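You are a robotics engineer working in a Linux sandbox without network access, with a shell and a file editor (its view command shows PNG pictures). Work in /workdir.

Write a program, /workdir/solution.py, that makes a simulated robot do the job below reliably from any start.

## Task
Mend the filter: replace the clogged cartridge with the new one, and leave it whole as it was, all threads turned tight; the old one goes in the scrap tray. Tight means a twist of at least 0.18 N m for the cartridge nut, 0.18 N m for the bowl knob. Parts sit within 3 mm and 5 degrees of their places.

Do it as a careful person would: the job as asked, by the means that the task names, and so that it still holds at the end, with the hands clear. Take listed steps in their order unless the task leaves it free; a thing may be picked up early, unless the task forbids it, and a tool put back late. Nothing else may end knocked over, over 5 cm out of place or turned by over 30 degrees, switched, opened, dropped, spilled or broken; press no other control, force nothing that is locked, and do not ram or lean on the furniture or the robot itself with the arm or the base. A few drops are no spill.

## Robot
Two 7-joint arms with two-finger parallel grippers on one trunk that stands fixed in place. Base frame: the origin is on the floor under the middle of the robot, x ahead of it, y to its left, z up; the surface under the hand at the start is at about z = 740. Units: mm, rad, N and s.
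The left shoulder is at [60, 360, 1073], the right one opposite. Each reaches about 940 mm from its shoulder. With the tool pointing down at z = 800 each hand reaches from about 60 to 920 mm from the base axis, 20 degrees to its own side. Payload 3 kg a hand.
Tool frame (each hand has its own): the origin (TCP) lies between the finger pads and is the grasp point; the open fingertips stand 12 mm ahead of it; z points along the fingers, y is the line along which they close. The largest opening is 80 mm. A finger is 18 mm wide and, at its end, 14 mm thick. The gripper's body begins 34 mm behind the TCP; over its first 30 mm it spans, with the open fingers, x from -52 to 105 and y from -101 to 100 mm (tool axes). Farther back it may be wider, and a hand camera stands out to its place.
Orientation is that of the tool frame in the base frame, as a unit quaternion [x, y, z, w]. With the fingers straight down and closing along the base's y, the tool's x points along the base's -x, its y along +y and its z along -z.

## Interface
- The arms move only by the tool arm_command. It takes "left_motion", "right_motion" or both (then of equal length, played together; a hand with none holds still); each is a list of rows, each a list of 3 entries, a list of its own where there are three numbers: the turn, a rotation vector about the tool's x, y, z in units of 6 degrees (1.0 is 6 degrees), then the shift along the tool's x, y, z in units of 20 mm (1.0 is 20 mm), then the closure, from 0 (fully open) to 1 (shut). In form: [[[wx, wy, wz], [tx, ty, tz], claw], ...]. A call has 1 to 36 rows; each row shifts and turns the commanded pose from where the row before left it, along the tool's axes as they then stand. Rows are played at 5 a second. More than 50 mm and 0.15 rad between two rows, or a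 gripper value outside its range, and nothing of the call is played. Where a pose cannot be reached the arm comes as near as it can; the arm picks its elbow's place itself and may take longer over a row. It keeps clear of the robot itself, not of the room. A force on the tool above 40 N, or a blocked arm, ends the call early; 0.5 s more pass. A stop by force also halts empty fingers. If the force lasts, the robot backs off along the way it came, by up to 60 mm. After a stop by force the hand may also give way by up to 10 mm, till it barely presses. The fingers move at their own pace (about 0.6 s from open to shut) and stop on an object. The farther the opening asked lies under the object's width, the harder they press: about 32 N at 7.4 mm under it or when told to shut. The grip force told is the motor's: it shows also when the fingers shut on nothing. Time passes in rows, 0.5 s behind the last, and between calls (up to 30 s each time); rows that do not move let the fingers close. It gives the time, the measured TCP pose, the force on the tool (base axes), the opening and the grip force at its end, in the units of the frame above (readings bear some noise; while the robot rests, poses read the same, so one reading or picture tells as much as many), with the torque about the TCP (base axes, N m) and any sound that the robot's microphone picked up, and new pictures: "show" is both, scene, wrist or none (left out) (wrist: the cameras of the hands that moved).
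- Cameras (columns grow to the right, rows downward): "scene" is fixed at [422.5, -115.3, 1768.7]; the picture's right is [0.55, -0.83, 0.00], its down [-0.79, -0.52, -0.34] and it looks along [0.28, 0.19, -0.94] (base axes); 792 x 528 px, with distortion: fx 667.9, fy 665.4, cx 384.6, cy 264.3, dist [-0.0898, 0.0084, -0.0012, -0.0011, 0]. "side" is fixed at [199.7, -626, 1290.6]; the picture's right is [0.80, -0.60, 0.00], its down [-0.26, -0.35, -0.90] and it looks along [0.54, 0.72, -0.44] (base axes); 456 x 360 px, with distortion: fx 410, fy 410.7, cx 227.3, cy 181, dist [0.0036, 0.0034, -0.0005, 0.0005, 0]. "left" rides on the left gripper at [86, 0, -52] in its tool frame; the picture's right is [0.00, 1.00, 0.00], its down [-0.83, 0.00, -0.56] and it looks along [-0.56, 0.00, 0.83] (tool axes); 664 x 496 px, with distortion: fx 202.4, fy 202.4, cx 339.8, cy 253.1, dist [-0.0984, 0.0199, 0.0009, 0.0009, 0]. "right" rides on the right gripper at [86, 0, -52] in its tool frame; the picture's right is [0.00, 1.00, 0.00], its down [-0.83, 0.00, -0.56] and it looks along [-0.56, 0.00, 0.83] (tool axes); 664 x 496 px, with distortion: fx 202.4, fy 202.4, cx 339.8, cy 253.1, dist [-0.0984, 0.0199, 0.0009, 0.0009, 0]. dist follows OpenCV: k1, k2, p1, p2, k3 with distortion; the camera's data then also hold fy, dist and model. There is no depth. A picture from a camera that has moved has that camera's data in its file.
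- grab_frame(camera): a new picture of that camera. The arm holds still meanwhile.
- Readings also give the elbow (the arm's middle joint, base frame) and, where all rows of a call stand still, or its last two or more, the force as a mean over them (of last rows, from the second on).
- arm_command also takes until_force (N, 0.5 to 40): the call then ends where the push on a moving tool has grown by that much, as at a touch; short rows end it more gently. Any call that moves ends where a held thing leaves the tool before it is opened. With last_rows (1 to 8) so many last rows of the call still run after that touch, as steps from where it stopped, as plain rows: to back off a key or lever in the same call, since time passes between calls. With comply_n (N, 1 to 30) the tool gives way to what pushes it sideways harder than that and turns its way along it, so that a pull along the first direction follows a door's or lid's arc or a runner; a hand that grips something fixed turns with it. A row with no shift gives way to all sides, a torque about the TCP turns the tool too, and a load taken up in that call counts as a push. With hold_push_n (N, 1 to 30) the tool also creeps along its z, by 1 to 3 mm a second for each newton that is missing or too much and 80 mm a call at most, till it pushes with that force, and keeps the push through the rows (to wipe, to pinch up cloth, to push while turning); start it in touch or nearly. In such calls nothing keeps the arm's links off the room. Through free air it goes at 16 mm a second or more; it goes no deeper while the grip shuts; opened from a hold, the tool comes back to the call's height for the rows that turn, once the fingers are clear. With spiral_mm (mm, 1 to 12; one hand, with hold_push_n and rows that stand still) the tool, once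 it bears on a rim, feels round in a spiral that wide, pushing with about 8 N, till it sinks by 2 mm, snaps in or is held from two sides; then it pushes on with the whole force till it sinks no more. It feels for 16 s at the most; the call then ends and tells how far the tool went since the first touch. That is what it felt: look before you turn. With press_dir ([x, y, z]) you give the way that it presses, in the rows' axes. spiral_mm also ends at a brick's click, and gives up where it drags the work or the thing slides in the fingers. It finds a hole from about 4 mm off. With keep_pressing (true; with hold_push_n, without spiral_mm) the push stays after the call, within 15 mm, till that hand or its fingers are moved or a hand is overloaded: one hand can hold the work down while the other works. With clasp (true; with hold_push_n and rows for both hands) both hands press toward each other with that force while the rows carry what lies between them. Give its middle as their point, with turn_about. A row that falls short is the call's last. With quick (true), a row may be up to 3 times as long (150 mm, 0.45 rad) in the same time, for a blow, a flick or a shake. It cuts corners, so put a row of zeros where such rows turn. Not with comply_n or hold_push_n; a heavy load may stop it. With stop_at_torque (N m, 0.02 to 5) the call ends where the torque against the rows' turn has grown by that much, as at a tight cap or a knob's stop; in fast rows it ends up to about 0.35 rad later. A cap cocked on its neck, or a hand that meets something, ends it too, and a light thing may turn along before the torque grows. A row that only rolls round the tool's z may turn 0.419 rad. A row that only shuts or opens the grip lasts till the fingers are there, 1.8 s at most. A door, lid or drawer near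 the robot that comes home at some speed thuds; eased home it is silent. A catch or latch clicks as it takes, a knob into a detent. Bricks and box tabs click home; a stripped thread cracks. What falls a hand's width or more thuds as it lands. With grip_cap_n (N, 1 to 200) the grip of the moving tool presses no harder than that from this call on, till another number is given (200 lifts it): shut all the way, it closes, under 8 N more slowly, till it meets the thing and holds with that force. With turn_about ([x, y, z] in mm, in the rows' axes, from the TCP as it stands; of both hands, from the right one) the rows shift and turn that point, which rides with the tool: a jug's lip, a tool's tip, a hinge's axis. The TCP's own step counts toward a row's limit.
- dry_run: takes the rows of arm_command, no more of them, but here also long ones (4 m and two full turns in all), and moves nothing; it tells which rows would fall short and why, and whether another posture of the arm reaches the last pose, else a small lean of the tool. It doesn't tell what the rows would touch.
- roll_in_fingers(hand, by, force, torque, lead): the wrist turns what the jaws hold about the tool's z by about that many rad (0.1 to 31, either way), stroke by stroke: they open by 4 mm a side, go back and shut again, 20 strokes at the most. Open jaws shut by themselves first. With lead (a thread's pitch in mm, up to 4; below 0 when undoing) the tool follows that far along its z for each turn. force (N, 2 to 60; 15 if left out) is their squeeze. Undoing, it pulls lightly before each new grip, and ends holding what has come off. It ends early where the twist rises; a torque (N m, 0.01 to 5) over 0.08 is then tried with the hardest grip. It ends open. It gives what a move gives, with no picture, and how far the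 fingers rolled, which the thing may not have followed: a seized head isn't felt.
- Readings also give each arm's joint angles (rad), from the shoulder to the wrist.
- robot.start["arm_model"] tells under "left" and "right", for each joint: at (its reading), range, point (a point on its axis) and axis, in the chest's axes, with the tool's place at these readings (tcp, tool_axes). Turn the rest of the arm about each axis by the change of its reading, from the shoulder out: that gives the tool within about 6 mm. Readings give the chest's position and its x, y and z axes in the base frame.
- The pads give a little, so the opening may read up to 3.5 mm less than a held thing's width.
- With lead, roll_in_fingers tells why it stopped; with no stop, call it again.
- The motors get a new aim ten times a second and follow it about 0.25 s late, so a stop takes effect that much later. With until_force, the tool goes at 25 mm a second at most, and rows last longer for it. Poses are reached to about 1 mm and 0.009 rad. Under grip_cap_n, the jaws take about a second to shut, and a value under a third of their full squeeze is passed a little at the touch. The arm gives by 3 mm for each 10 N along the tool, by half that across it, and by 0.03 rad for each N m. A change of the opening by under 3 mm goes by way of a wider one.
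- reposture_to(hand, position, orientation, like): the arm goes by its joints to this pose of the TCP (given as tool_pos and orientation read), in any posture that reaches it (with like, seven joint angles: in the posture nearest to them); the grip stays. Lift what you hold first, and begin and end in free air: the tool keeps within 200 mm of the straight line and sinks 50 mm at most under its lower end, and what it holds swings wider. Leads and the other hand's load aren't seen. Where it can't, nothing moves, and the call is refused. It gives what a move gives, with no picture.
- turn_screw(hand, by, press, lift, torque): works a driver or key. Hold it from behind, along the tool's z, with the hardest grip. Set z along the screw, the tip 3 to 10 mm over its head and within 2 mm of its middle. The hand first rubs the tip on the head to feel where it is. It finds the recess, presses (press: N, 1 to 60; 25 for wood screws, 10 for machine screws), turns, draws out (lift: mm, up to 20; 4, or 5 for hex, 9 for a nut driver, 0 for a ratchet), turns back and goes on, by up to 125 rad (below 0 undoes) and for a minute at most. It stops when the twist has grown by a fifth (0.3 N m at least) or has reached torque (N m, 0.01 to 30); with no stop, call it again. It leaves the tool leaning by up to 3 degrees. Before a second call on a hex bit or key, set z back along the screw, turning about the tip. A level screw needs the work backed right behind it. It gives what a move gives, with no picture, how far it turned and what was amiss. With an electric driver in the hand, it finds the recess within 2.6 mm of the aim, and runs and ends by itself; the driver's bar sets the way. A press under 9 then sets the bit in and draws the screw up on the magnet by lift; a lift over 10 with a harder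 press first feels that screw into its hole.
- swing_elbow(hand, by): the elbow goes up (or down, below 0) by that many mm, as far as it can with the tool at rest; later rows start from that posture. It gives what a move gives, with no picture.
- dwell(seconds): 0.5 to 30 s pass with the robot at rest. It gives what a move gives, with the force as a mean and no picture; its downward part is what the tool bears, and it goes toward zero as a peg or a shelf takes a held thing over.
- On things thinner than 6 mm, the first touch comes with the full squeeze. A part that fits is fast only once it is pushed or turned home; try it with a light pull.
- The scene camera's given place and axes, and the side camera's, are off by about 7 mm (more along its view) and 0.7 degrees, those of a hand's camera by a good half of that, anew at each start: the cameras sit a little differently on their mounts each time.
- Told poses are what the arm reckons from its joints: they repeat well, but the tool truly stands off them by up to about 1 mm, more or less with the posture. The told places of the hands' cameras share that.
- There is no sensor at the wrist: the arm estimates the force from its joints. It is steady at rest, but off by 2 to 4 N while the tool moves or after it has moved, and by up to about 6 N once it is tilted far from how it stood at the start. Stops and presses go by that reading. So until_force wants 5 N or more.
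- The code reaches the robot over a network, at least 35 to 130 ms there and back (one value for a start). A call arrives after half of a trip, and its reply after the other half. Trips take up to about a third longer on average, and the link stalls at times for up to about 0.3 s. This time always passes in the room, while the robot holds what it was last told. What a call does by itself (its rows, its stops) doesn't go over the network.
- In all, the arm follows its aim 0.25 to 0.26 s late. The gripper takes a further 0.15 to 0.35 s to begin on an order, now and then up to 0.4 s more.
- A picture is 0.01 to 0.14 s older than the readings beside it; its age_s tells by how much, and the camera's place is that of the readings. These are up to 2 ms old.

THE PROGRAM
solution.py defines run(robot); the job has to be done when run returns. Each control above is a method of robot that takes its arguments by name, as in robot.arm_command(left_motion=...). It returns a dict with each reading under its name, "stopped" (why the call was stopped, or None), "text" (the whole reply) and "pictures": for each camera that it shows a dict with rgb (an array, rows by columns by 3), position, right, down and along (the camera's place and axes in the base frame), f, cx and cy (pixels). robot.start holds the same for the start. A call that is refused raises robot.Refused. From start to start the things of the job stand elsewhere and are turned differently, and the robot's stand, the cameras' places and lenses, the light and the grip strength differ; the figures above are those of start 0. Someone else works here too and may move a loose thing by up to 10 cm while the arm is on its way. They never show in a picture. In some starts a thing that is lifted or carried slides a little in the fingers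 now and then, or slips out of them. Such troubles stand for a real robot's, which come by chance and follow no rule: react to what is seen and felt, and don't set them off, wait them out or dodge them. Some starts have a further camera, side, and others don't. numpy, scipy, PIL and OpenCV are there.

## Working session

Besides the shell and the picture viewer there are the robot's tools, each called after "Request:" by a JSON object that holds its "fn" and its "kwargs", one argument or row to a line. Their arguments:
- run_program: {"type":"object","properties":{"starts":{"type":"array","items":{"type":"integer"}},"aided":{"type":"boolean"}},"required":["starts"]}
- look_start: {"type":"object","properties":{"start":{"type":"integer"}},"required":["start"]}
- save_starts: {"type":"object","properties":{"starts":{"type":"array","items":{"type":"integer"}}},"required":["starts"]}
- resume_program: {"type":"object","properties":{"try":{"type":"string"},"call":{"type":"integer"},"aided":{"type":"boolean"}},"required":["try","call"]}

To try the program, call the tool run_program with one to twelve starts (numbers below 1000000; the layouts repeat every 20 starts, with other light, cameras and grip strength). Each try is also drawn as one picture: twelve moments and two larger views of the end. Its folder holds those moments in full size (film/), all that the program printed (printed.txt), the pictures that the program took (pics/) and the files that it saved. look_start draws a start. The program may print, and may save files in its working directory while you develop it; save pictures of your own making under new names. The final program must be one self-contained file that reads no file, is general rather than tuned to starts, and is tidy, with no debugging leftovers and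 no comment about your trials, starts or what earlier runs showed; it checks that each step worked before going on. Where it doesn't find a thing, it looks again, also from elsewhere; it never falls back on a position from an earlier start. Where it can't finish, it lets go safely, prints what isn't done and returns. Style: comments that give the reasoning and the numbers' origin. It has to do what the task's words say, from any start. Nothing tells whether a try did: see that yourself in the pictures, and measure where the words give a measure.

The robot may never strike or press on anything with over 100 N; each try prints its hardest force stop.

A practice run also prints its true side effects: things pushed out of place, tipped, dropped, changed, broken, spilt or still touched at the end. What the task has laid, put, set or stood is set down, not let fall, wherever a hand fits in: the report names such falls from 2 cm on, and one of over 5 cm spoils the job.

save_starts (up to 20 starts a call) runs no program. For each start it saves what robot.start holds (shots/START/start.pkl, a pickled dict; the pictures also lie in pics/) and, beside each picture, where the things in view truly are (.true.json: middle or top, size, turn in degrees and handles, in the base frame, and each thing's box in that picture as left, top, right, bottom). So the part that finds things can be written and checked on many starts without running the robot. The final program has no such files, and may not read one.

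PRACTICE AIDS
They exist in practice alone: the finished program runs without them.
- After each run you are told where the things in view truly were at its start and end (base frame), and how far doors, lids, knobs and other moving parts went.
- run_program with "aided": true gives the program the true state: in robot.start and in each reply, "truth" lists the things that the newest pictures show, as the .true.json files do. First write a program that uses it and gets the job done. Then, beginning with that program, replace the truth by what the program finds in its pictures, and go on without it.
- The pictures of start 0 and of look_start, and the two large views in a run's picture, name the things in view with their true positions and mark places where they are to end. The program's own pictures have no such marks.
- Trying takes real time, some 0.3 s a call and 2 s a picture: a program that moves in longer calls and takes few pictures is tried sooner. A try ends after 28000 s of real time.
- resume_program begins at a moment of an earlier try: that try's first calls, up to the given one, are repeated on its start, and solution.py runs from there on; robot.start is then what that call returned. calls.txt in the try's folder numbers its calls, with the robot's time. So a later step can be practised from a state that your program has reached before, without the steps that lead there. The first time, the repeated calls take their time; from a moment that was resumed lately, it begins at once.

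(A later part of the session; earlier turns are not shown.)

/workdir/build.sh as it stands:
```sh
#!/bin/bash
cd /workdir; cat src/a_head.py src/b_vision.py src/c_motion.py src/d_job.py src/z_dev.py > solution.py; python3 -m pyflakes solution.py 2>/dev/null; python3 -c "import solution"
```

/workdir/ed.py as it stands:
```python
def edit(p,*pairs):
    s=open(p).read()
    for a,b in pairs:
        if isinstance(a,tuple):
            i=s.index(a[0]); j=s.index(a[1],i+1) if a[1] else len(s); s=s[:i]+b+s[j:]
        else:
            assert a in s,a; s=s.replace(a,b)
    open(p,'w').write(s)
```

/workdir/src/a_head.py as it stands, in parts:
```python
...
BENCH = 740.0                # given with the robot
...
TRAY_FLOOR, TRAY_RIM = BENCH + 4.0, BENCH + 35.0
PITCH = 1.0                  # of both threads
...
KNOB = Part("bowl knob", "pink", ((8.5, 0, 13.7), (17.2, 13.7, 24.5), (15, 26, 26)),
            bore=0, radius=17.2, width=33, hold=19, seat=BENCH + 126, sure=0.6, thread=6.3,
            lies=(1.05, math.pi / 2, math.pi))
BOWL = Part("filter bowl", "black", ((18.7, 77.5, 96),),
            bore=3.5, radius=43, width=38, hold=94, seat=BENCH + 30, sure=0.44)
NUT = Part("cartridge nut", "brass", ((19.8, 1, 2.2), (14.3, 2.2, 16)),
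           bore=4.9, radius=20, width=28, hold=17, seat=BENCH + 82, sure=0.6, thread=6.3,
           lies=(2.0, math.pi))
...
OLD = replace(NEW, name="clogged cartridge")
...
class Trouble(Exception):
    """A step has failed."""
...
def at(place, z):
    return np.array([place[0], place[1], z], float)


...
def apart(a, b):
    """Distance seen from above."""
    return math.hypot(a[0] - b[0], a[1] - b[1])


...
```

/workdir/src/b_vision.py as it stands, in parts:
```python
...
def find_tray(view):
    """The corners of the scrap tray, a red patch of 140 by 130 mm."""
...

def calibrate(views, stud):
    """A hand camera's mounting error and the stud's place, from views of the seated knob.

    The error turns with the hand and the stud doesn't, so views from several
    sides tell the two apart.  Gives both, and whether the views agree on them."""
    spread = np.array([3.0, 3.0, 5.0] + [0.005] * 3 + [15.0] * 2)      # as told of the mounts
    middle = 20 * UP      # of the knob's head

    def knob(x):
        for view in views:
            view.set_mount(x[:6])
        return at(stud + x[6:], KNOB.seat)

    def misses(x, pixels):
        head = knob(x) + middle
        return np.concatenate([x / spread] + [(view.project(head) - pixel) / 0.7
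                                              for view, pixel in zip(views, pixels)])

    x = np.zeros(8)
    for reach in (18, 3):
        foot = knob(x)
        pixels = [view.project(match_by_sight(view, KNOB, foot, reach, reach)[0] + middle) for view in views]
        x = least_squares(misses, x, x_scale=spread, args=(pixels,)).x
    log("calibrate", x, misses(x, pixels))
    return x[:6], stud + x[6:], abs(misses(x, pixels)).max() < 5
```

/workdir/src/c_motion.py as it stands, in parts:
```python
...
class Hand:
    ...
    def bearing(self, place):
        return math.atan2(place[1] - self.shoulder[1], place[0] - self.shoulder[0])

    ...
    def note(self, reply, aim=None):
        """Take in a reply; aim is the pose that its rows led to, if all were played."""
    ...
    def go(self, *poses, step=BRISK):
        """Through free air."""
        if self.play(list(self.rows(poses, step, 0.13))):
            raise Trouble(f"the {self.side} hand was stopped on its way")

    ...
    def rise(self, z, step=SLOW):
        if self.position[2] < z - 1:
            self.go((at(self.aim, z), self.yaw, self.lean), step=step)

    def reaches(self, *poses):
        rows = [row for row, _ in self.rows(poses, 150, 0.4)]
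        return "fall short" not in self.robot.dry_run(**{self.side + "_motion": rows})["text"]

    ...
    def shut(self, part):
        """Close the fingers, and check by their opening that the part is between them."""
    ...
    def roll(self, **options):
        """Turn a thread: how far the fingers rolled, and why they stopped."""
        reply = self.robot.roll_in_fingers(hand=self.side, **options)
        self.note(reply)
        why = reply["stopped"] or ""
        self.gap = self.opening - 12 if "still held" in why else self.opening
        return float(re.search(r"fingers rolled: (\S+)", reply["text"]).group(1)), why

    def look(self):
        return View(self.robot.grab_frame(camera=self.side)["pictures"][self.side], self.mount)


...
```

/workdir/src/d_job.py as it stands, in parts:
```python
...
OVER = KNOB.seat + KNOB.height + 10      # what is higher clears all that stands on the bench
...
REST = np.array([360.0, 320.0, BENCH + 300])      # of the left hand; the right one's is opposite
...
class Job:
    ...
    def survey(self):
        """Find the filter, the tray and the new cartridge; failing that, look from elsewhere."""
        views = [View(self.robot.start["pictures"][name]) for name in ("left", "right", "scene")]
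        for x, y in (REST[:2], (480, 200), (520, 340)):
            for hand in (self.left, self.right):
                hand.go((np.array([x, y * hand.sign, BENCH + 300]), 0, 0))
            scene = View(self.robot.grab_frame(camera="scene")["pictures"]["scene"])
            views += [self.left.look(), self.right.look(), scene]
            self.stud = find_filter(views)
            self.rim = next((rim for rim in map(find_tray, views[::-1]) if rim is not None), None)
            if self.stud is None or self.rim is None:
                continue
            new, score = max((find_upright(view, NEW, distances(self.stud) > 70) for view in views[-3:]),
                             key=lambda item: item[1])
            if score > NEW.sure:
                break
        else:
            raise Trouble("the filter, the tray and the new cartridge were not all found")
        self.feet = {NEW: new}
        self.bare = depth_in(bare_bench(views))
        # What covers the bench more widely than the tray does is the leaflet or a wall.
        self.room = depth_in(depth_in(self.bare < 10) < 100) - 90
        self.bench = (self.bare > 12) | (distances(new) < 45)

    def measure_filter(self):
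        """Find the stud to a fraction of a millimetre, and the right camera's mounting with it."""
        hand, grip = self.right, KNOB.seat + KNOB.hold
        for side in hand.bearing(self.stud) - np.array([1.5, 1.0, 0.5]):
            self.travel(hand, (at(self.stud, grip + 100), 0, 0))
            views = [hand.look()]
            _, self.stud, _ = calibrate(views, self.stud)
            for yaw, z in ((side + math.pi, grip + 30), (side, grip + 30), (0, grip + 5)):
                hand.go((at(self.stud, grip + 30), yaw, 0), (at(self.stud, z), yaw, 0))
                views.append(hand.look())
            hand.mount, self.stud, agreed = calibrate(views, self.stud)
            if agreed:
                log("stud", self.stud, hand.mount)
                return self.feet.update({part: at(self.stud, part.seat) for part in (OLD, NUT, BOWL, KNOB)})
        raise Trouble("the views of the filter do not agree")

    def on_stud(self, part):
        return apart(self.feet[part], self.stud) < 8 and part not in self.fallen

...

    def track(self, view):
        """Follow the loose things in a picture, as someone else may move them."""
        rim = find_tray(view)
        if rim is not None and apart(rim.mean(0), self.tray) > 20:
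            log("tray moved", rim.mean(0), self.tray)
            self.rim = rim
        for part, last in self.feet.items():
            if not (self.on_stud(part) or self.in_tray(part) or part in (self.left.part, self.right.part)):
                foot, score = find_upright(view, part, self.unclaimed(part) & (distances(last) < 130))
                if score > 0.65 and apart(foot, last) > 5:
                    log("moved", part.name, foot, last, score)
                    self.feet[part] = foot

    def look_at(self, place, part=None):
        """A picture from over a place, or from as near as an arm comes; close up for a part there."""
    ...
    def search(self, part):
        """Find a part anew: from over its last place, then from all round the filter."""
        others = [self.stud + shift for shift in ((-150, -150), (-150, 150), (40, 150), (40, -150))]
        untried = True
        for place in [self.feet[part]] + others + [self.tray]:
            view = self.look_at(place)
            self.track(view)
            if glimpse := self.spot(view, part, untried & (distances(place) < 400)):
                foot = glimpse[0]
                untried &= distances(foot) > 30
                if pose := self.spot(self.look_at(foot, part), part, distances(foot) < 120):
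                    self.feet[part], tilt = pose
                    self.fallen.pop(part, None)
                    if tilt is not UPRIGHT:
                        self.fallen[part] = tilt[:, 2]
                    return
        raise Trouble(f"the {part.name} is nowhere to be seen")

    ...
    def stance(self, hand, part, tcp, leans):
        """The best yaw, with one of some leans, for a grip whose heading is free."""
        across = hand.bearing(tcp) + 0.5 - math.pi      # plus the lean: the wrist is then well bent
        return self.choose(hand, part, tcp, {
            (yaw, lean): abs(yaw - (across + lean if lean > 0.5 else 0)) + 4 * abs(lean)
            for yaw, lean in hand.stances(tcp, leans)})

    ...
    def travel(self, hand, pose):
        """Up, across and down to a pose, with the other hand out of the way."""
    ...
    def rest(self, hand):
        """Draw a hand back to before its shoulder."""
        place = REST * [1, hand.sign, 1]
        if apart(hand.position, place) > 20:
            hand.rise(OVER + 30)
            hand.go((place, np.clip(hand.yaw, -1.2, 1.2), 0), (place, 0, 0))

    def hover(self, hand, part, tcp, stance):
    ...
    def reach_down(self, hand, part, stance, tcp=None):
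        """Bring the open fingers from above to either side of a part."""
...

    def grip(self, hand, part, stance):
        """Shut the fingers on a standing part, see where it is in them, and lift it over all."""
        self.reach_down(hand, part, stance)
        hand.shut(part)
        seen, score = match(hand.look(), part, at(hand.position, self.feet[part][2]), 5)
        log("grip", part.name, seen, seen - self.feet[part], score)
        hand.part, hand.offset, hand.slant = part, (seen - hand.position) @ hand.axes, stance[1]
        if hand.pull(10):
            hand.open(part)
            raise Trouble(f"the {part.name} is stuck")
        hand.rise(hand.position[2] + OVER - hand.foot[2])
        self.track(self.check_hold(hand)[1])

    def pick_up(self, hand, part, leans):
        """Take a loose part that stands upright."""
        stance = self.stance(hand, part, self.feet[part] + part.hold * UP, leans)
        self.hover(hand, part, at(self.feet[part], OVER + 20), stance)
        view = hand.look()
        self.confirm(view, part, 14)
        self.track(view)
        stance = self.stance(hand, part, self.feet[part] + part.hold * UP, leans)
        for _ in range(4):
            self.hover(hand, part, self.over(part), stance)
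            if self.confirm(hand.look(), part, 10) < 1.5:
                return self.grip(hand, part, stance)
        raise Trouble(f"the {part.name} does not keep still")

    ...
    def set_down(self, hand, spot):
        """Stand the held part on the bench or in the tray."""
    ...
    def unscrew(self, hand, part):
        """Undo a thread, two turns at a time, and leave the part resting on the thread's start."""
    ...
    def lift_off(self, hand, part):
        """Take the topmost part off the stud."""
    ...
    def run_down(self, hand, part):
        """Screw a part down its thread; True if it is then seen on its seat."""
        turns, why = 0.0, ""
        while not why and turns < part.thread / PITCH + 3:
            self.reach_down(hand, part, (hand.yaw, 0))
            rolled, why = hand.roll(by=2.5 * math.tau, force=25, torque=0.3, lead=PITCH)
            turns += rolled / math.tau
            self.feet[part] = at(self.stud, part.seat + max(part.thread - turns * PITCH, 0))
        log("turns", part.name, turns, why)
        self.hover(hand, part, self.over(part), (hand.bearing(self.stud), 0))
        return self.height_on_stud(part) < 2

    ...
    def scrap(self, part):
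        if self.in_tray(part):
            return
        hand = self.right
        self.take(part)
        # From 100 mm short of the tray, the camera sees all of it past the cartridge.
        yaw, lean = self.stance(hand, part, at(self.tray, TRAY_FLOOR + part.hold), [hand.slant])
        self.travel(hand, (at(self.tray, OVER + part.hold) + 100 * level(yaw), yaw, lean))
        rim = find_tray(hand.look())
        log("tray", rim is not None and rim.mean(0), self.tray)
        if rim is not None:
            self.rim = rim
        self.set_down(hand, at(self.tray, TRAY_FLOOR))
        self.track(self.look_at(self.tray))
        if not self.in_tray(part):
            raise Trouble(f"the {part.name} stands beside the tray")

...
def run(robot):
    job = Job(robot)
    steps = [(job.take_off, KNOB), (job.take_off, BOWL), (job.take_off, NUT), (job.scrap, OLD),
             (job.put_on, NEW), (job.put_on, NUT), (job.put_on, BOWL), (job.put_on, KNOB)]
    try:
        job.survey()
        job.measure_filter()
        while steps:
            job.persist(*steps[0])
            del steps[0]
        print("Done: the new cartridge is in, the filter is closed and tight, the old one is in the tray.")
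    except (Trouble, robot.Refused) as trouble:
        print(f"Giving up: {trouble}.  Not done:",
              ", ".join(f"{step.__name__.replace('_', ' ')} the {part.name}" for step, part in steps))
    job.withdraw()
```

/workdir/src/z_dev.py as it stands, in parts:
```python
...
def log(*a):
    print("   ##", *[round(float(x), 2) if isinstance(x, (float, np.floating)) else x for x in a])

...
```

```bash
cd /workdir && ls old; grep -h -o "stopped: .*" runs/01[3-8]*/printed.txt | sort | uniq -c; grep -c "tray moved" runs/01[58]*/printed.txt | tr '\n' ' '; grep -h "tray moved" runs/01[58]*/printed.txt; grep -h -o "scrap tray \[[^]]*\]" runs/01[3-7]*/printed.txt | sort | uniq -c; for d in old/src_*; do echo == $d; grep -n -A22 "def unscrew" $d/d_job.py | cut -c1-150; done | head -90
```

```text
src_013
src_014
src_015
    124 stopped: it has come off its thread and is still held
      1 stopped: it turns too hard, or the strokes slip, at about 0.48 N m
      1 stopped: it turns too hard, or the strokes slip, at about 0.55 N m
      1 stopped: the grip shut on nothing
     68 stopped: the twist at the wrist rose to the torque asked for
runs/015_start1/printed.txt:0 runs/015_start10/printed.txt:0 runs/015_start11/printed.txt:0 runs/015_start13/printed.txt:0 runs/015_start14/printed.txt:0 runs/015_start15/printed.txt:0 runs/015_start16/printed.txt:0 runs/015_start17/printed.txt:1 runs/015_start18/printed.txt:0 runs/015_start19/printed.txt:0 runs/015_start6/printed.txt:1 runs/015_start9/printed.txt:1 runs/018_start108/printed.txt:0 runs/018_start109/printed.txt:0 runs/018_start110/printed.txt:2 runs/018_start111/printed.txt:1 runs/018_start112/printed.txt:0 runs/018_start113/printed.txt:0 runs/018_start114/printed.txt:0 runs/018_start115/printed.txt:0 runs/018_start116/printed.txt:2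 runs/018_start117/printed.txt:0 runs/018_start118/printed.txt:1 runs/018_start119/printed.txt:1    ## tray moved [ 706. -256.] [ 708. -277.]
   ## tray moved [ 872.47 -142.41] [ 756. -258.]
   ## tray moved [ 558. -208.] [ 533. -196.]
   ## tray moved [ 758.5 -142.5] [ 655. -258.]
   ## tray moved [ 656. -259.] [ 758.5 -142.5]
   ## tray moved [ 608. -255.] [ 619. -279.]
   ## tray moved [947.74 -92.33] [ 761. -353.]
   ## tray moved [ 754. -354.] [947.74 -92.33]
   ## tray moved [797.18 -97.78] [ 705. -207.]
   ## tray moved [ 706. -258.] [ 686. -243.]
      5 scrap tray [555.0, -210.0, 757.0]
      3 scrap tray [555.0, -260.0, 757.0]
      1 scrap tray [555.0, -261.0, 757.0]
      4 scrap tray [555.0, -310.0, 757.0]
      3 scrap tray [555.0, -360.0, 757.0]
      3 scrap tray [605.0, -260.0, 757.0]
      1 scrap tray [605.0, -262.0, 757.0]
      3 scrap tray [605.0, -310.0, 757.0]
      3 scrap tray [655.0, -260.0, 757.0]
     11 scrap tray [655.0, -360.0, 757.0]
      5 scrap tray [705.0, -210.0, 757.0]
      6 scrap tray [705.0, -260.0, 757.0]
      5 scrap tray [705.0, -360.0, 757.0]
      3 scrap tray [755.0, -260.0, 757.0]
      6 scrap tray [755.0, -360.0, 757.0]
== old/src_013
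243:    def unscrew(self, hand, part):
244-        """Undo a thread, two turns at a time, till the part is held free of it."""
245-        for _ in range(8):
246-            self.reach_down(hand, part, hand.yaw)
247-            rolled, why = hand.roll(by=-2 * math.tau, force=30, torque=0.7, lead=-PITCH)
248-            if "still held" in why:
249-                return
250-            risen = self.feet[part][2] - part.seat - rolled / math.tau * PITCH
251-            self.feet[part] = at(self.stud, part.seat + min(risen, part.thread))
252-        raise Trouble(f"the {part.name} does not come off its thread")
253-
254-    def lift_off(self, hand, part):
255-        """Take the topmost part off the stud."""
256-        yaw = self.stance(hand, part, self.feet[part])
257-        self.hover(hand, part, yaw)
258-        z = self.height_on_stud(hand, part)
259-        if z is None:
260-            raise Trouble(f"the {part.name} is not on the stud")
261-        if part.thread:
262-            self.unscrew(hand, part)
263-            # Rest it on the thread's start, where its height is known, and grip it anew.
264-            self.feet[part] = at(self.stud, part.seat + part.thread)
265-            hand.feel((self.feet[part] + (part.hold - 3) * UP, hand.yaw, 0), step=2)
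== old/src_014
362:    def unscrew(self, hand, part):
363-        """Undo a thread, two turns at a time, till the part is held free of it."""
364-        for _ in range(8):
365-            self.reach_down(hand, part, (hand.yaw, 0))
366-            rolled, why = hand.roll(by=-2 * math.tau, force=30, torque=0.7, lead=-PITCH)
367-            if "still held" in why:
368-                return
369-            risen = self.feet[part][2] - part.seat - rolled / math.tau * PITCH
370-            self.feet[part] = at(self.stud, part.seat + min(risen, part.thread))
371-        raise Trouble(f"the {part.name} does not come off its thread")
372-
373-    def lift_off(self, hand, part):
374-        """Take the topmost part off the stud."""
375-        stance = self.stance(hand, part, self.feet[part] + part.hold * UP, [part.lean])
376-        self.hover(hand, part, self.over(part), stance)
377-        self.feet[part] = at(self.stud, part.seat + np.clip(self.height_on_stud(part), 0, part.thread))
378-        if part.thread:
379-            self.unscrew(hand, part)
380-            # Rest it on the thread's start, where its height is known, and grip it anew.
381-            self.feet[part] = at(self.stud, part.seat + part.thread)
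382-            hand.feel((self.feet[part] + (part.hold - 3) * UP, hand.yaw, 0), step=2, spare=6)
383-            hand.open(part)
384-            hand.go((at(self.stud, hand.position[2] + 4), *stance))
== old/src_015
392:    def unscrew(self, hand, part):
393-        """Undo a thread, two turns at a time, till the part is held free of it."""
394-        for _ in range(8):
395-            self.reach_down(hand, part, (hand.yaw, 0))
396-            rolled, why = hand.roll(by=-2 * math.tau, force=30, torque=0.7, lead=-PITCH)
397-            if "still held" in why:
398-                return
399-            risen = self.feet[part][2] - part.seat - rolled / math.tau * PITCH
400-            self.feet[part] = at(self.stud, part.seat + min(risen, part.thread))
401-        raise Trouble(f"the {part.name} does not come off its thread")
402-
403-    def lift_off(self, hand, part):
404-        """Take the topmost part off the stud."""
405-        stance = self.stance(hand, part, self.feet[part] + part.hold * UP, [part.lean])
406-        self.hover(hand, part, self.over(part), stance)
407-        self.feet[part] = at(self.stud, part.seat + np.clip(self.height_on_stud(part), 0, part.thread))
408-        if part.thread:
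409-            self.unscrew(hand, part)
410-            # Rest it on the thread's start, where its height is known, and grip it anew.
411-            self.feet[part] = at(self.stud, part.seat + part.thread)
412-            hand.feel((self.feet[part] + (part.hold - 3) * UP, hand.yaw, 0), step=2, spare=6)
413-            hand.open(part)
414-            hand.go((at(self.stud, hand.position[2] + 4), *stance))
```

```bash
cd /workdir && grep -h "## stud" runs/01[3458]*/printed.txt | awk '{$1="";print}' | tr -s ' '; grep -h "## turns" runs/01[58]*/printed.txt | cut -c1-50 | sort | uniq -c; grep -h "## twists" runs/018*/printed.txt | cut -c1-150;  grep -h "## on stud filter bowl" runs/01[58]*/printed.txt | awk '{print $NF}' | sort -n | tr '\n' ' '; echo; grep -h "## confirm filter bowl" runs/01[58]*/printed.txt | awk '{print $NF}' | sort -n | tr '\n' ' '
```

```text
 stud [650.22 20. ] [-0.37 2.18 3.39 -0. 0. 0. ] [-3.36 1.33 -0.01 -0. 0. 0. ]
 stud [550.25 -30.23] [ 1.29 -0.57 -2. 0. 0. 0. ] [ 4.7 1.17 5.3 -0. 0. 0. ]
 stud [550.61 -80.58] [ 1.76 -0.45 -2.54 0. 0. 0. ] [-1.69 0.47 -1.8 -0. -0. 0. ]
 stud [649.78 -80.84] [-0.23 0.28 1.8 -0. 0. 0. ] [ 2.41 1.75 -3.01 0. 0. 0. ]
 stud [599.84 -29.56] [-2.91 -0.3 0.22 0. -0. -0. ] [ 4.06 -0.29 -2.11 0. 0. -0. ]
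 stud [699.28 -80.27] [ 5.54 5.32 -2.24 -0. 0. -0. ] [ 0.39 -0.12 0.68 0. 0. 0. ]
 stud [749.82 20.24] [-2.27 -1.59 -2.57 0. -0. -0. ] [-0.77 0.09 -3.37 -0. 0. -0. ]
 stud [699.74 -80.09] [ 0.25 1.4 -0.89 -0. 0. 0. ] [ 2.12 0.9 1.65 -0. 0. 0. ]
 stud [750.28 -79.63] [-1.02 2.43 -4.2 0. -0. 0. ] [-2.77 0.7 3.21 -0. -0. -0. ]
 stud [550.33 69.79] [ 2.11 1.22 -1.03 0. 0. -0. ] [ 3.1 1.42 0.39 -0. 0. -0. ]
 stud [699.8 19.86] [ 0.76 0.84 0.14 -0. 0. 0. ]
 stud [649.51 -79.55] [-1.79 -2.45 -3.6 0. -0. -0. ]
 stud [650.07 19.83] [-0.39 2.19 3.45 -0. 0. 0. ]
 stud [550.02 -30.24] [ 1.4 -0.85 -2.27 0. 0. 0. ]
 stud [550.77 -80.51] [ 2.11 -0.5 -3.2 0. 0. -0. ]
 stud [699.71 20.96] [ 3.98 2.27 -3.76 -0. 0. 0. ]
 stud [699.9 70.79] [-1.22 0.36 4.26 -0. 0. 0. ]
 stud [699.74 19.84] [ 1.75 -0.93 4.41 0. 0. -0. ]
 stud [649.89 -79.83] [-1.77 0.21 9.26 -0. 0. 0. ]
 stud [699.35 -80.32] [ 5.43 5.22 -2.82 -0. 0. -0. ]
 stud [699.97 -80.11] [ 0.3 1.46 -0.57 -0. 0. 0. ]
 stud [550.22 69.99] [ 1.95 0.95 -1.4 -0. 0. 0. ]
 stud [649.67 -79.53] [-1.99 -2.49 -3.58 0. -0. 0. ]
 stud [650.1 20.06] [-0.55 2.16 3.25 -0. 0. 0. ]
 stud [600.3 19.77] [ 1.36 0.36 -1.66 -0. 0. 0. ]
 stud [550.72 -80.49] [ 1.81 -0.75 -3.94 0. 0. 0. ]
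 stud [649.45 -79.87] [-1.05 -0.1 2.46 -0. -0. -0. ]
 stud [551.15 18.58] [ 4.97 -2.18 -2.35 0. 0. 0. ]
 stud [749.69 -79.23] [-0.14 0.76 -2.82 -0. 0. 0. ]
 stud [699.81 20.83] [ 4.05 2.12 -4.98 -0. 0. -0. ]
 stud [699.89 70.94] [-1.19 0.47 3.17 -0. 0. 0. ]
 stud [699.6 19.74] [ 1.74 -1.29 2.63 -0. 0. -0. ]
 stud [749.79 20.35] [-2.42 -1.9 -4.24 0. -0. 0. ]
 stud [550.17 69.87] [ 1.9 0.92 -1.17 -0. 0. 0. ]
 stud [750.85 -79.51] [ 0.13 -0.54 2.23 0. 0. 0. ]
 stud [550. 70.06] [ 3.14 -2.12 4.07 0. 0. 0. ]
 stud [649.58 20.58] [ 1. 3. 1.23 -0. 0. 0. ]
 stud [600.31 21.25] [ 1.07 -0.7 -12.02 0. -0. -0. ]
 stud [549.79 -29.55] [-3.26 -2.48 -0.94 0. -0. -0. ]
 stud [649.82 -79.83] [-2.78 -2.81 0.53 0. -0. -0. ]
 stud [549.6 19.89] [-5.62 -0.06 -7.46 0. -0. 0. ]
 stud [749.24 -80.1 ] [-0.51 3.64 -2.96 -0. -0. -0. ]
 stud [700.65 20.01] [ 3.63 -0.5 -0.54 0. 0. 0. ]
 stud [700.15 70.56] [-0.22 1.37 0.38 0. 0. 0. ]
 stud [699.88 20.23] [ 0.85 -0.33 3.92 -0. -0. -0. ]
      1    ## turns bowl knob 0.0 the grip shut on nothing
      3    ## turns bowl knob 6.0 the twist at the wrist r
      2    ## turns bowl knob 6.01 the twist at the wrist 
      5    ## turns bowl knob 6.02 the twist at the wrist 
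      9    ## turns bowl knob 6.04 the twist at the wrist 
      2    ## turns bowl knob 6.06 the twist at the wrist 
      1    ## turns bowl knob 6.07 the twist at the wrist 
      1    ## turns cartridge nut 6.0 the twist at the wri
      1    ## turns cartridge nut 6.01 the twist at the wr
      1    ## turns cartridge nut 6.03 the twist at the wr
      2    ## turns cartridge nut 6.06 the twist at the wr
      1    ## turns cartridge nut 6.11 the twist at the wr
      1    ## turns cartridge nut 6.12 the twist at the wr
      1    ## turns cartridge nut 6.15 the twist at the wr
      1    ## turns cartridge nut 6.21 the twist at the wr
      1    ## turns cartridge nut 6.23 the twist at the wr
      1    ## turns cartridge nut 6.27 the twist at the wr
      1    ## turns cartridge nut 6.28 the twist at the wr
      2    ## turns cartridge nut 6.42 the twist at the wr
      1    ## turns cartridge nut 6.46 the twist at the wr
      1    ## turns cartridge nut 6.69 the twist at the wr
      1    ## turns cartridge nut 6.9 the twist at the wri
      1    ## turns cartridge nut 7.26 the twist at the wr
      1    ## turns cartridge nut 7.36 the twist at the wr
      1    ## turns cartridge nut 7.64 the twist at the wr
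      1    ## turns cartridge nut 7.84 the twist at the wr
      1    ## turns cartridge nut 8.05 the twist at the wr
   ## twists cartridge nut 0.02 [ 0.    0.    0.07 -0.05  0.15  0.31  0.4 ]
   ## twists bowl knob 0.02 [0.   0.   0.24 0.17 0.53]
   ## twists cartridge nut -0.0 [0.   0.   0.5  0.47]
   ## twists bowl knob 0.13 [0.   0.   0.09 0.02 0.14 0.34 0.47]
   ## twists cartridge nut 0.02 [0.   0.   0.48 0.33]
   ## twists bowl knob 0.04 [0.   0.   0.35 0.3  0.41]
   ## twists cartridge nut -0.01 [0.   0.   0.28 0.14 0.26 0.25 0.18 0.01 0.31 0.4 ]
   ## twists bowl knob -0.04 [0.   0.   0.38 0.41]
   ## twists cartridge nut -0.1 [ 0.    0.    0.18  0.01  0.   -0.02  0.18  0.39  0.47]
   ## twists bowl knob -0.06 [0.   0.   0.36 0.28 0.44]
   ## twists cartridge nut 0.12 [ 0.    0.   -0.11  0.27  0.3   0.37]
   ## twists bowl knob 0.03 [0.   0.   0.4  0.32]
   ## twists cartridge nut -0.02 [ 0.    0.    0.2   0.04 -0.01  0.2   0.18  0.04  0.    0.04  0.29  0.28  0.37  0.28  0.26  0.31  0.24  0.26]
   ## twists bowl knob -0.01 [0.   0.   0.23 0.31 0.09 0.38 0.37]
   ## twists cartridge nut 0.06 [0.   0.   0.09 0.09 0.26 0.36 0.32]
   ## twists bowl knob 0.12 [0.   0.   0.1  0.24 0.4  0.47]
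   ## twists cartridge nut -0.04 [0.   0.   0.05 0.02 0.26 0.3  0.43]
   ## twists bowl knob 0.0 [0.   0.   0.17 0.39 0.39]
   ## twists cartridge nut 0.07 [0.   0.   0.44 0.46]
   ## twists bowl knob 0.02 [0.   0.   0.34 0.23 0.36 0.41]
   ## twists cartridge nut 0.01 [0.   0.   0.43 0.39]
   ## twists bowl knob 0.07 [0.   0.   0.36 0.28 0.34 0.42]
0.54 0.56 0.56 0.57 0.57 0.57 0.57 0.57 0.57 0.57 0.57 0.58 0.58 0.58 0.58 0.58 0.58 0.58 0.59 0.59 0.59 0.59 0.59 0.59 0.59 0.59 0.6 0.6 0.6 0.6 0.6 0.6 0.6 0.6 0.6 0.61 0.61 0.61 0.61 0.61 0.62 0.62 0.62 0.63 0.64 
0.16 0.65 0.65 0.66 0.66 0.67 0.67 0.68 0.68 0.68 0.68 0.69 0.69 0.69 0.69 0.69 0.69 0.69 0.7 0.7 0.7 0.7 0.7 0.7 0.7 0.7 0.7 0.7 0.7 0.7 0.7 0.7 0.7 0.7 0.71 0.71 0.71 0.71 0.71 0.71 0.71 0.71 0.71 0.71 0.71 0.71 0.71 0.71 0.71 0.71 0.72 0.72 0.72 0.72 0.72 0.72 0.72 0.72 0.72 0.73 0.73 0.73 0.73 0.73 0.73 0.73 0.73 0.73 0.73 0.74 0.74 0.74 
```

```bash
cd /workdir && cp -r src old/src_018 && python3 - <<'E'
from ed import edit
edit('src/b_vision.py',
('def calibrate(views, stud):','def calibrate(views, stud, leeway):'),
('''    sides tell the two apart.  Gives both, and whether the views agree on them."""
    spread = np.array([3.0, 3.0, 5.0] + [0.005] * 3 + [15.0] * 2)      # as told of the mounts''',
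'''    sides tell the two apart; leeway is how far off the stud may be.  Gives both,
    and whether the views agree on them."""
    spread = np.array([3.0, 3.0, 5.0] + [0.005] * 3 + [leeway] * 2)      # as told of the mounts'''))
edit('src/c_motion.py',
('''    def reaches(self, *poses):''','''    def square_up(self, place):
        """By the joints to a place before the shoulder, with the elbow in line over it.

        Rows would leave the shoulder's joints wound against each other, and the
        elbow would then swing out to the side as the hand draws back."""
        self.note(self.robot.reposture_to(hand=self.side, position=place.tolist(), orientation=[0, 1, 0, 0],
                                          like=[0, -0.3, 0, 2.4, 0, 1, 0]))

    def reaches(self, *poses):'''),
('''        why = reply["stopped"] or ""
''','''        why = reply["stopped"] or ""
'''))
edit('src/d_job.py',
('''        for x, y in (REST[:2], (480, 200), (520, 340)):
            for hand in (self.left, self.right):
                hand.go((np.array([x, y * hand.sign, BENCH + 300]), 0, 0))
''','''        for shift in (None, (120, -120, 0), (160, 20, 0)):
            for hand in (self.left, self.right):
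                self.rest(hand)
                if shift:
                    hand.go(((REST + shift) * [1, hand.sign, 1], 0, 0))
'''),
(('    def measure_filter(self):','    def on_stud('),'''    def measure_filter(self, hand):
        """Find how a hand's camera sits; the right one also finds the stud to a millimetre."""
        grip = KNOB.seat + KNOB.hold
        for side in hand.bearing(self.stud) - np.array([1.5, 1.0, 0.5]):
            yaws, leeway = ((side + math.pi, side), 15) if hand is self.right else ((0,), 0.5)
            self.travel(hand, (at(self.stud, grip + 100), 0, 0))
            views = [hand.look()]
            _, self.stud, _ = calibrate(views, self.stud, leeway)
            for yaw, z in [(yaw, grip + 30) for yaw in yaws] + [(0, grip + 5)]:
                hand.go((at(self.stud, grip + 30), yaw, 0), (at(self.stud, z), yaw, 0))
                views.append(hand.look())
            hand.mount, self.stud, agreed = calibrate(views, self.stud, leeway)
            if agreed:
                log("stud", hand.side, self.stud, hand.mount)
                return self.feet.update({part: at(self.stud, part.seat) for part in (OLD, NUT, BOWL, KNOB)})
        raise Trouble(f"the {hand.side} hand's views of the filter do not agree")

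'''),
('''    def track(self, view):
        """Follow the loose things in a picture, as someone else may move them."""
        rim = find_tray(view)
        if rim is not None and apart(rim.mean(0), self.tray) > 20:
            log("tray moved", rim.mean(0), self.tray)
            self.rim = rim
''','''    def track_tray(self, view):
        """Follow the tray in a picture; a held knob would look as red and as large."""
        rim = find_tray(view)
        log("tray", rim is not None and rim.mean(0), self.tray)
        if rim is not None:
            self.rim = rim

    def track(self, view):
        """Follow the loose parts in a picture, as someone else may move them."""
'''),
('''            view = self.look_at(place)
            self.track(view)
''','''            view = self.look_at(place)
            self.track(view)
            if apart(place, self.tray) < 200:
                self.track_tray(view)
'''),
('''        rim = find_tray(hand.look())
        log("tray", rim is not None and rim.mean(0), self.tray)
        if rim is not None:
            self.rim = rim
        self.set_down(hand, at(self.tray, TRAY_FLOOR))
        self.track(self.look_at(self.tray))
''','''        self.track_tray(hand.look())
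        self.set_down(hand, at(self.tray, TRAY_FLOOR))
        self.track_tray(self.look_at(self.tray))
'''),
('''            hand.rise(OVER + 30)
            hand.go((place, np.clip(hand.yaw, -1.2, 1.2), 0), (place, 0, 0))
''','''            hand.rise(OVER + 70)      # a move by the joints may sink by 50 mm
            hand.square_up(place + [140, 0, 0])
            hand.go((place, 0, 0))
'''),
('''    def grip(self, hand, part, stance):
        """Shut the fingers on a standing part, see where it is in them, and lift it over all."""
        self.reach_down(hand, part, stance)
        hand.shut(part)
''','''    def lift(self, hand, part, lean):
        """Shut the fingers on an upright part, see where it is in them, and lift it over all."""
        hand.shut(part)
'''),
('(seen - hand.position) @ hand.axes, stance[1]','(seen - hand.position) @ hand.axes, lean'),
('''                return self.grip(hand, part, stance)
''','''                self.reach_down(hand, part, stance)
                return self.lift(hand, part, stance[1])
'''),
(('    def unscrew(self, hand, part):','    def lift_off('),'''    def unscrew(self, hand, part):
        """Undo a thread, two turns at a time, and end with the fingers at the free part."""
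        risen = self.feet[part][2] - part.seat
        for _ in range(8):
            rolled, why = hand.roll(by=-2 * math.tau, force=30, torque=0.7, lead=-PITCH)
            if "still held" in why:
                self.feet[part] = at(self.stud, hand.position[2] - part.hold)
                return
            risen -= rolled / math.tau * PITCH
            self.feet[part] = at(self.stud, part.seat + min(risen, part.thread))
            self.reach_down(hand, part, (hand.yaw, 0))
            # The wrist's light pull does not always tell that the part is free.
            if risen > part.thread + 3 * PITCH:
                return
        raise Trouble(f"the {part.name} does not come off its thread")

'''),
('''        if part.thread:
            self.unscrew(hand, part)
            hand.go((at(self.stud, hand.position[2] + 4), *stance))
        self.grip(hand, part, stance)
''','''        self.reach_down(hand, part, stance)
        if part.thread:
            self.unscrew(hand, part)
        self.lift(hand, part, part.lean)
'''),
('''        turns, why = 0.0, ""
        while not why and turns < part.thread / PITCH + 3:
            self.reach_down(hand, part, (hand.yaw, 0))
            rolled, why = hand.roll(by=2.5 * math.tau, force=25, torque=0.3, lead=PITCH)
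            turns += rolled / math.tau
            self.feet[part] = at(self.stud, part.seat + max(part.thread - turns * PITCH, 0))
''','''        turns = 0.0
        for _ in range(5):      # twice the thread's length, for it may be slow to catch
            self.reach_down(hand, part, (hand.yaw, 0))
            rolled, why = hand.roll(by=2.5 * math.tau, force=25, torque=0.3, lead=PITCH)
            turns += rolled / math.tau
            self.feet[part] = at(self.stud, part.seat + max(part.thread - turns * PITCH, 0))
            if why and "shut on nothing" not in why:      # fingers that are late read so
                break
'''),
('''        job.measure_filter()
''','''        job.measure_filter(job.right)
        job.measure_filter(job.left)
'''))
E
./build.sh; grep -h -E "roll \['right', -12" runs/01[58]*/printed.txt | grep "still held" | grep -oE ' p \[[^]]*\]|rolled: \S+' | awk '{printf "%s ", $NF} NR%2==0{print ""}' | sort -n | column -c 200
for r in runs/01[58]*; do grep -h -E "roll \['right', -12|## grip (bowl knob|cartridge nut)" $r/printed.txt | sed -E 's/.*rolled: (\S+).*(still held)/\1H/; s/.*rolled: (\S+).*/\1/; s/.*## grip.*/|/' | tr '\n' ' '; echo; done
```

```text
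-12.566 -12.566 -12.566 -4.189H | -12.566 -12.566 -12.566 -4.189H | | | 
-12.566 -12.566 -12.566 -4.363H | -12.566 -12.566 -12.566 -4.363H | | | | 
-12.566 -12.566 -12.566 -4.363H | -12.566 -12.566 -12.566 -4.363H | | | 
-12.566 -12.566 -12.566 -4.363H | -12.566 -12.566 -12.566 -4.363H | | | | | 
-12.566 -12.566 -12.566 -4.189H | -12.566 -12.566 -12.566 -4.189H | | | 
-12.566 -12.566 -12.566 -4.538H | -12.566 -12.566 -12.566 -4.538H | | | 
-12.566 -12.566 -12.566 -4.014H | -12.566 -12.566 -12.566 -4.014H | | | 
-12.566 -12.566 -12.566 -4.189H | -12.566 -12.566 -12.566 -12.566 -12.566 -12.566 -12.566 -12.566 -12.566 -12.566 -12.566 -12.566 -12.566 -12.566 -12.566 -12.566 -12.566 -12.566 -12.566 -12.566 -12.566 -12.566 -12.566 -12.566 -11.624H | | | 
-12.566 -12.566 -12.566 -4.189H | -12.566 -12.566 -12.566 -4.189H | 
-12.566 -12.566 -12.566 -4.189H | -12.566 -12.566 -12.566 -4.189H | | | 
-12.566 -12.566 -12.566 -4.014H | -12.566 -12.566 -12.566 -4.014H | | | 
-12.566 -12.566 -12.566 -4.538H | -12.566 -12.566 -12.566 -12.06 -8.203H | | | 
-12.566 -12.566 -12.566 -4.014H | -12.566 -12.566 -12.566 -12.566 | | | 
-12.566 -12.566 -12.566 -4.538H | -12.566 -12.566 -12.566 -4.538H | | | 
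-12.566 -12.566 -12.566 -4.363H | -12.566 -12.566 -12.566 -12.566 | | | -4.363H | | 
-12.566 -12.566 -12.566 -4.363H | -12.566 -12.566 -12.566 -7.505H | | | 
-12.566 -12.566 -12.566 -4.538H | -12.566 -12.566 -12.566 -4.538H | | | 

-12.566 -12.566 -12.566 -4.189H | -12.566 -12.566 -12.566 -4.189H | -12.566 -12.566 | | | 
-12.566 -12.566 -12.566 -4.538H | -12.566 -12.566 -12.566 -7.679H | -12.566 | | | 
-12.566 -12.566 -12.566 -4.014H | -12.566 -12.566 -12.566 -5.603 -12.566 | | | | 
-12.566 -12.566 -12.566 -4.189H | -12.566 -12.566 -12.566 -4.189H | | | 
-12.566 -12.566 -12.566 -4.189H | -12.566 -12.566 -12.566 -10.472H | -5.603 -12.566 | | | 
-12.566 -12.566 -12.566 -4.189H | -12.566 -12.566 -12.566 -12.566 | | | bash: column: command not found
```

```bash
cd /workdir && sed -i 's/if risen > part.thread + 3 \* PITCH:/if risen > part.thread + PITCH:/' src/d_job.py && sed -i 's/print("." \* 0 + "\\n" \* 0 + " " \* 3000, "cpu"/print("\\n" * 40, "cpu"/' src/z_dev.py && tail -2 src/z_dev.py && ./build.sh && python3 -m pyflakes solution.py; python3 -c "import solution"
```

```text
        print("CRASH", _tb.format_exc())
    print("\n" * 40, "cpu", round(_time.process_time() - t), "|", " | ".join(_said)[-1400:])
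python3.13: No module named pyflakes
```

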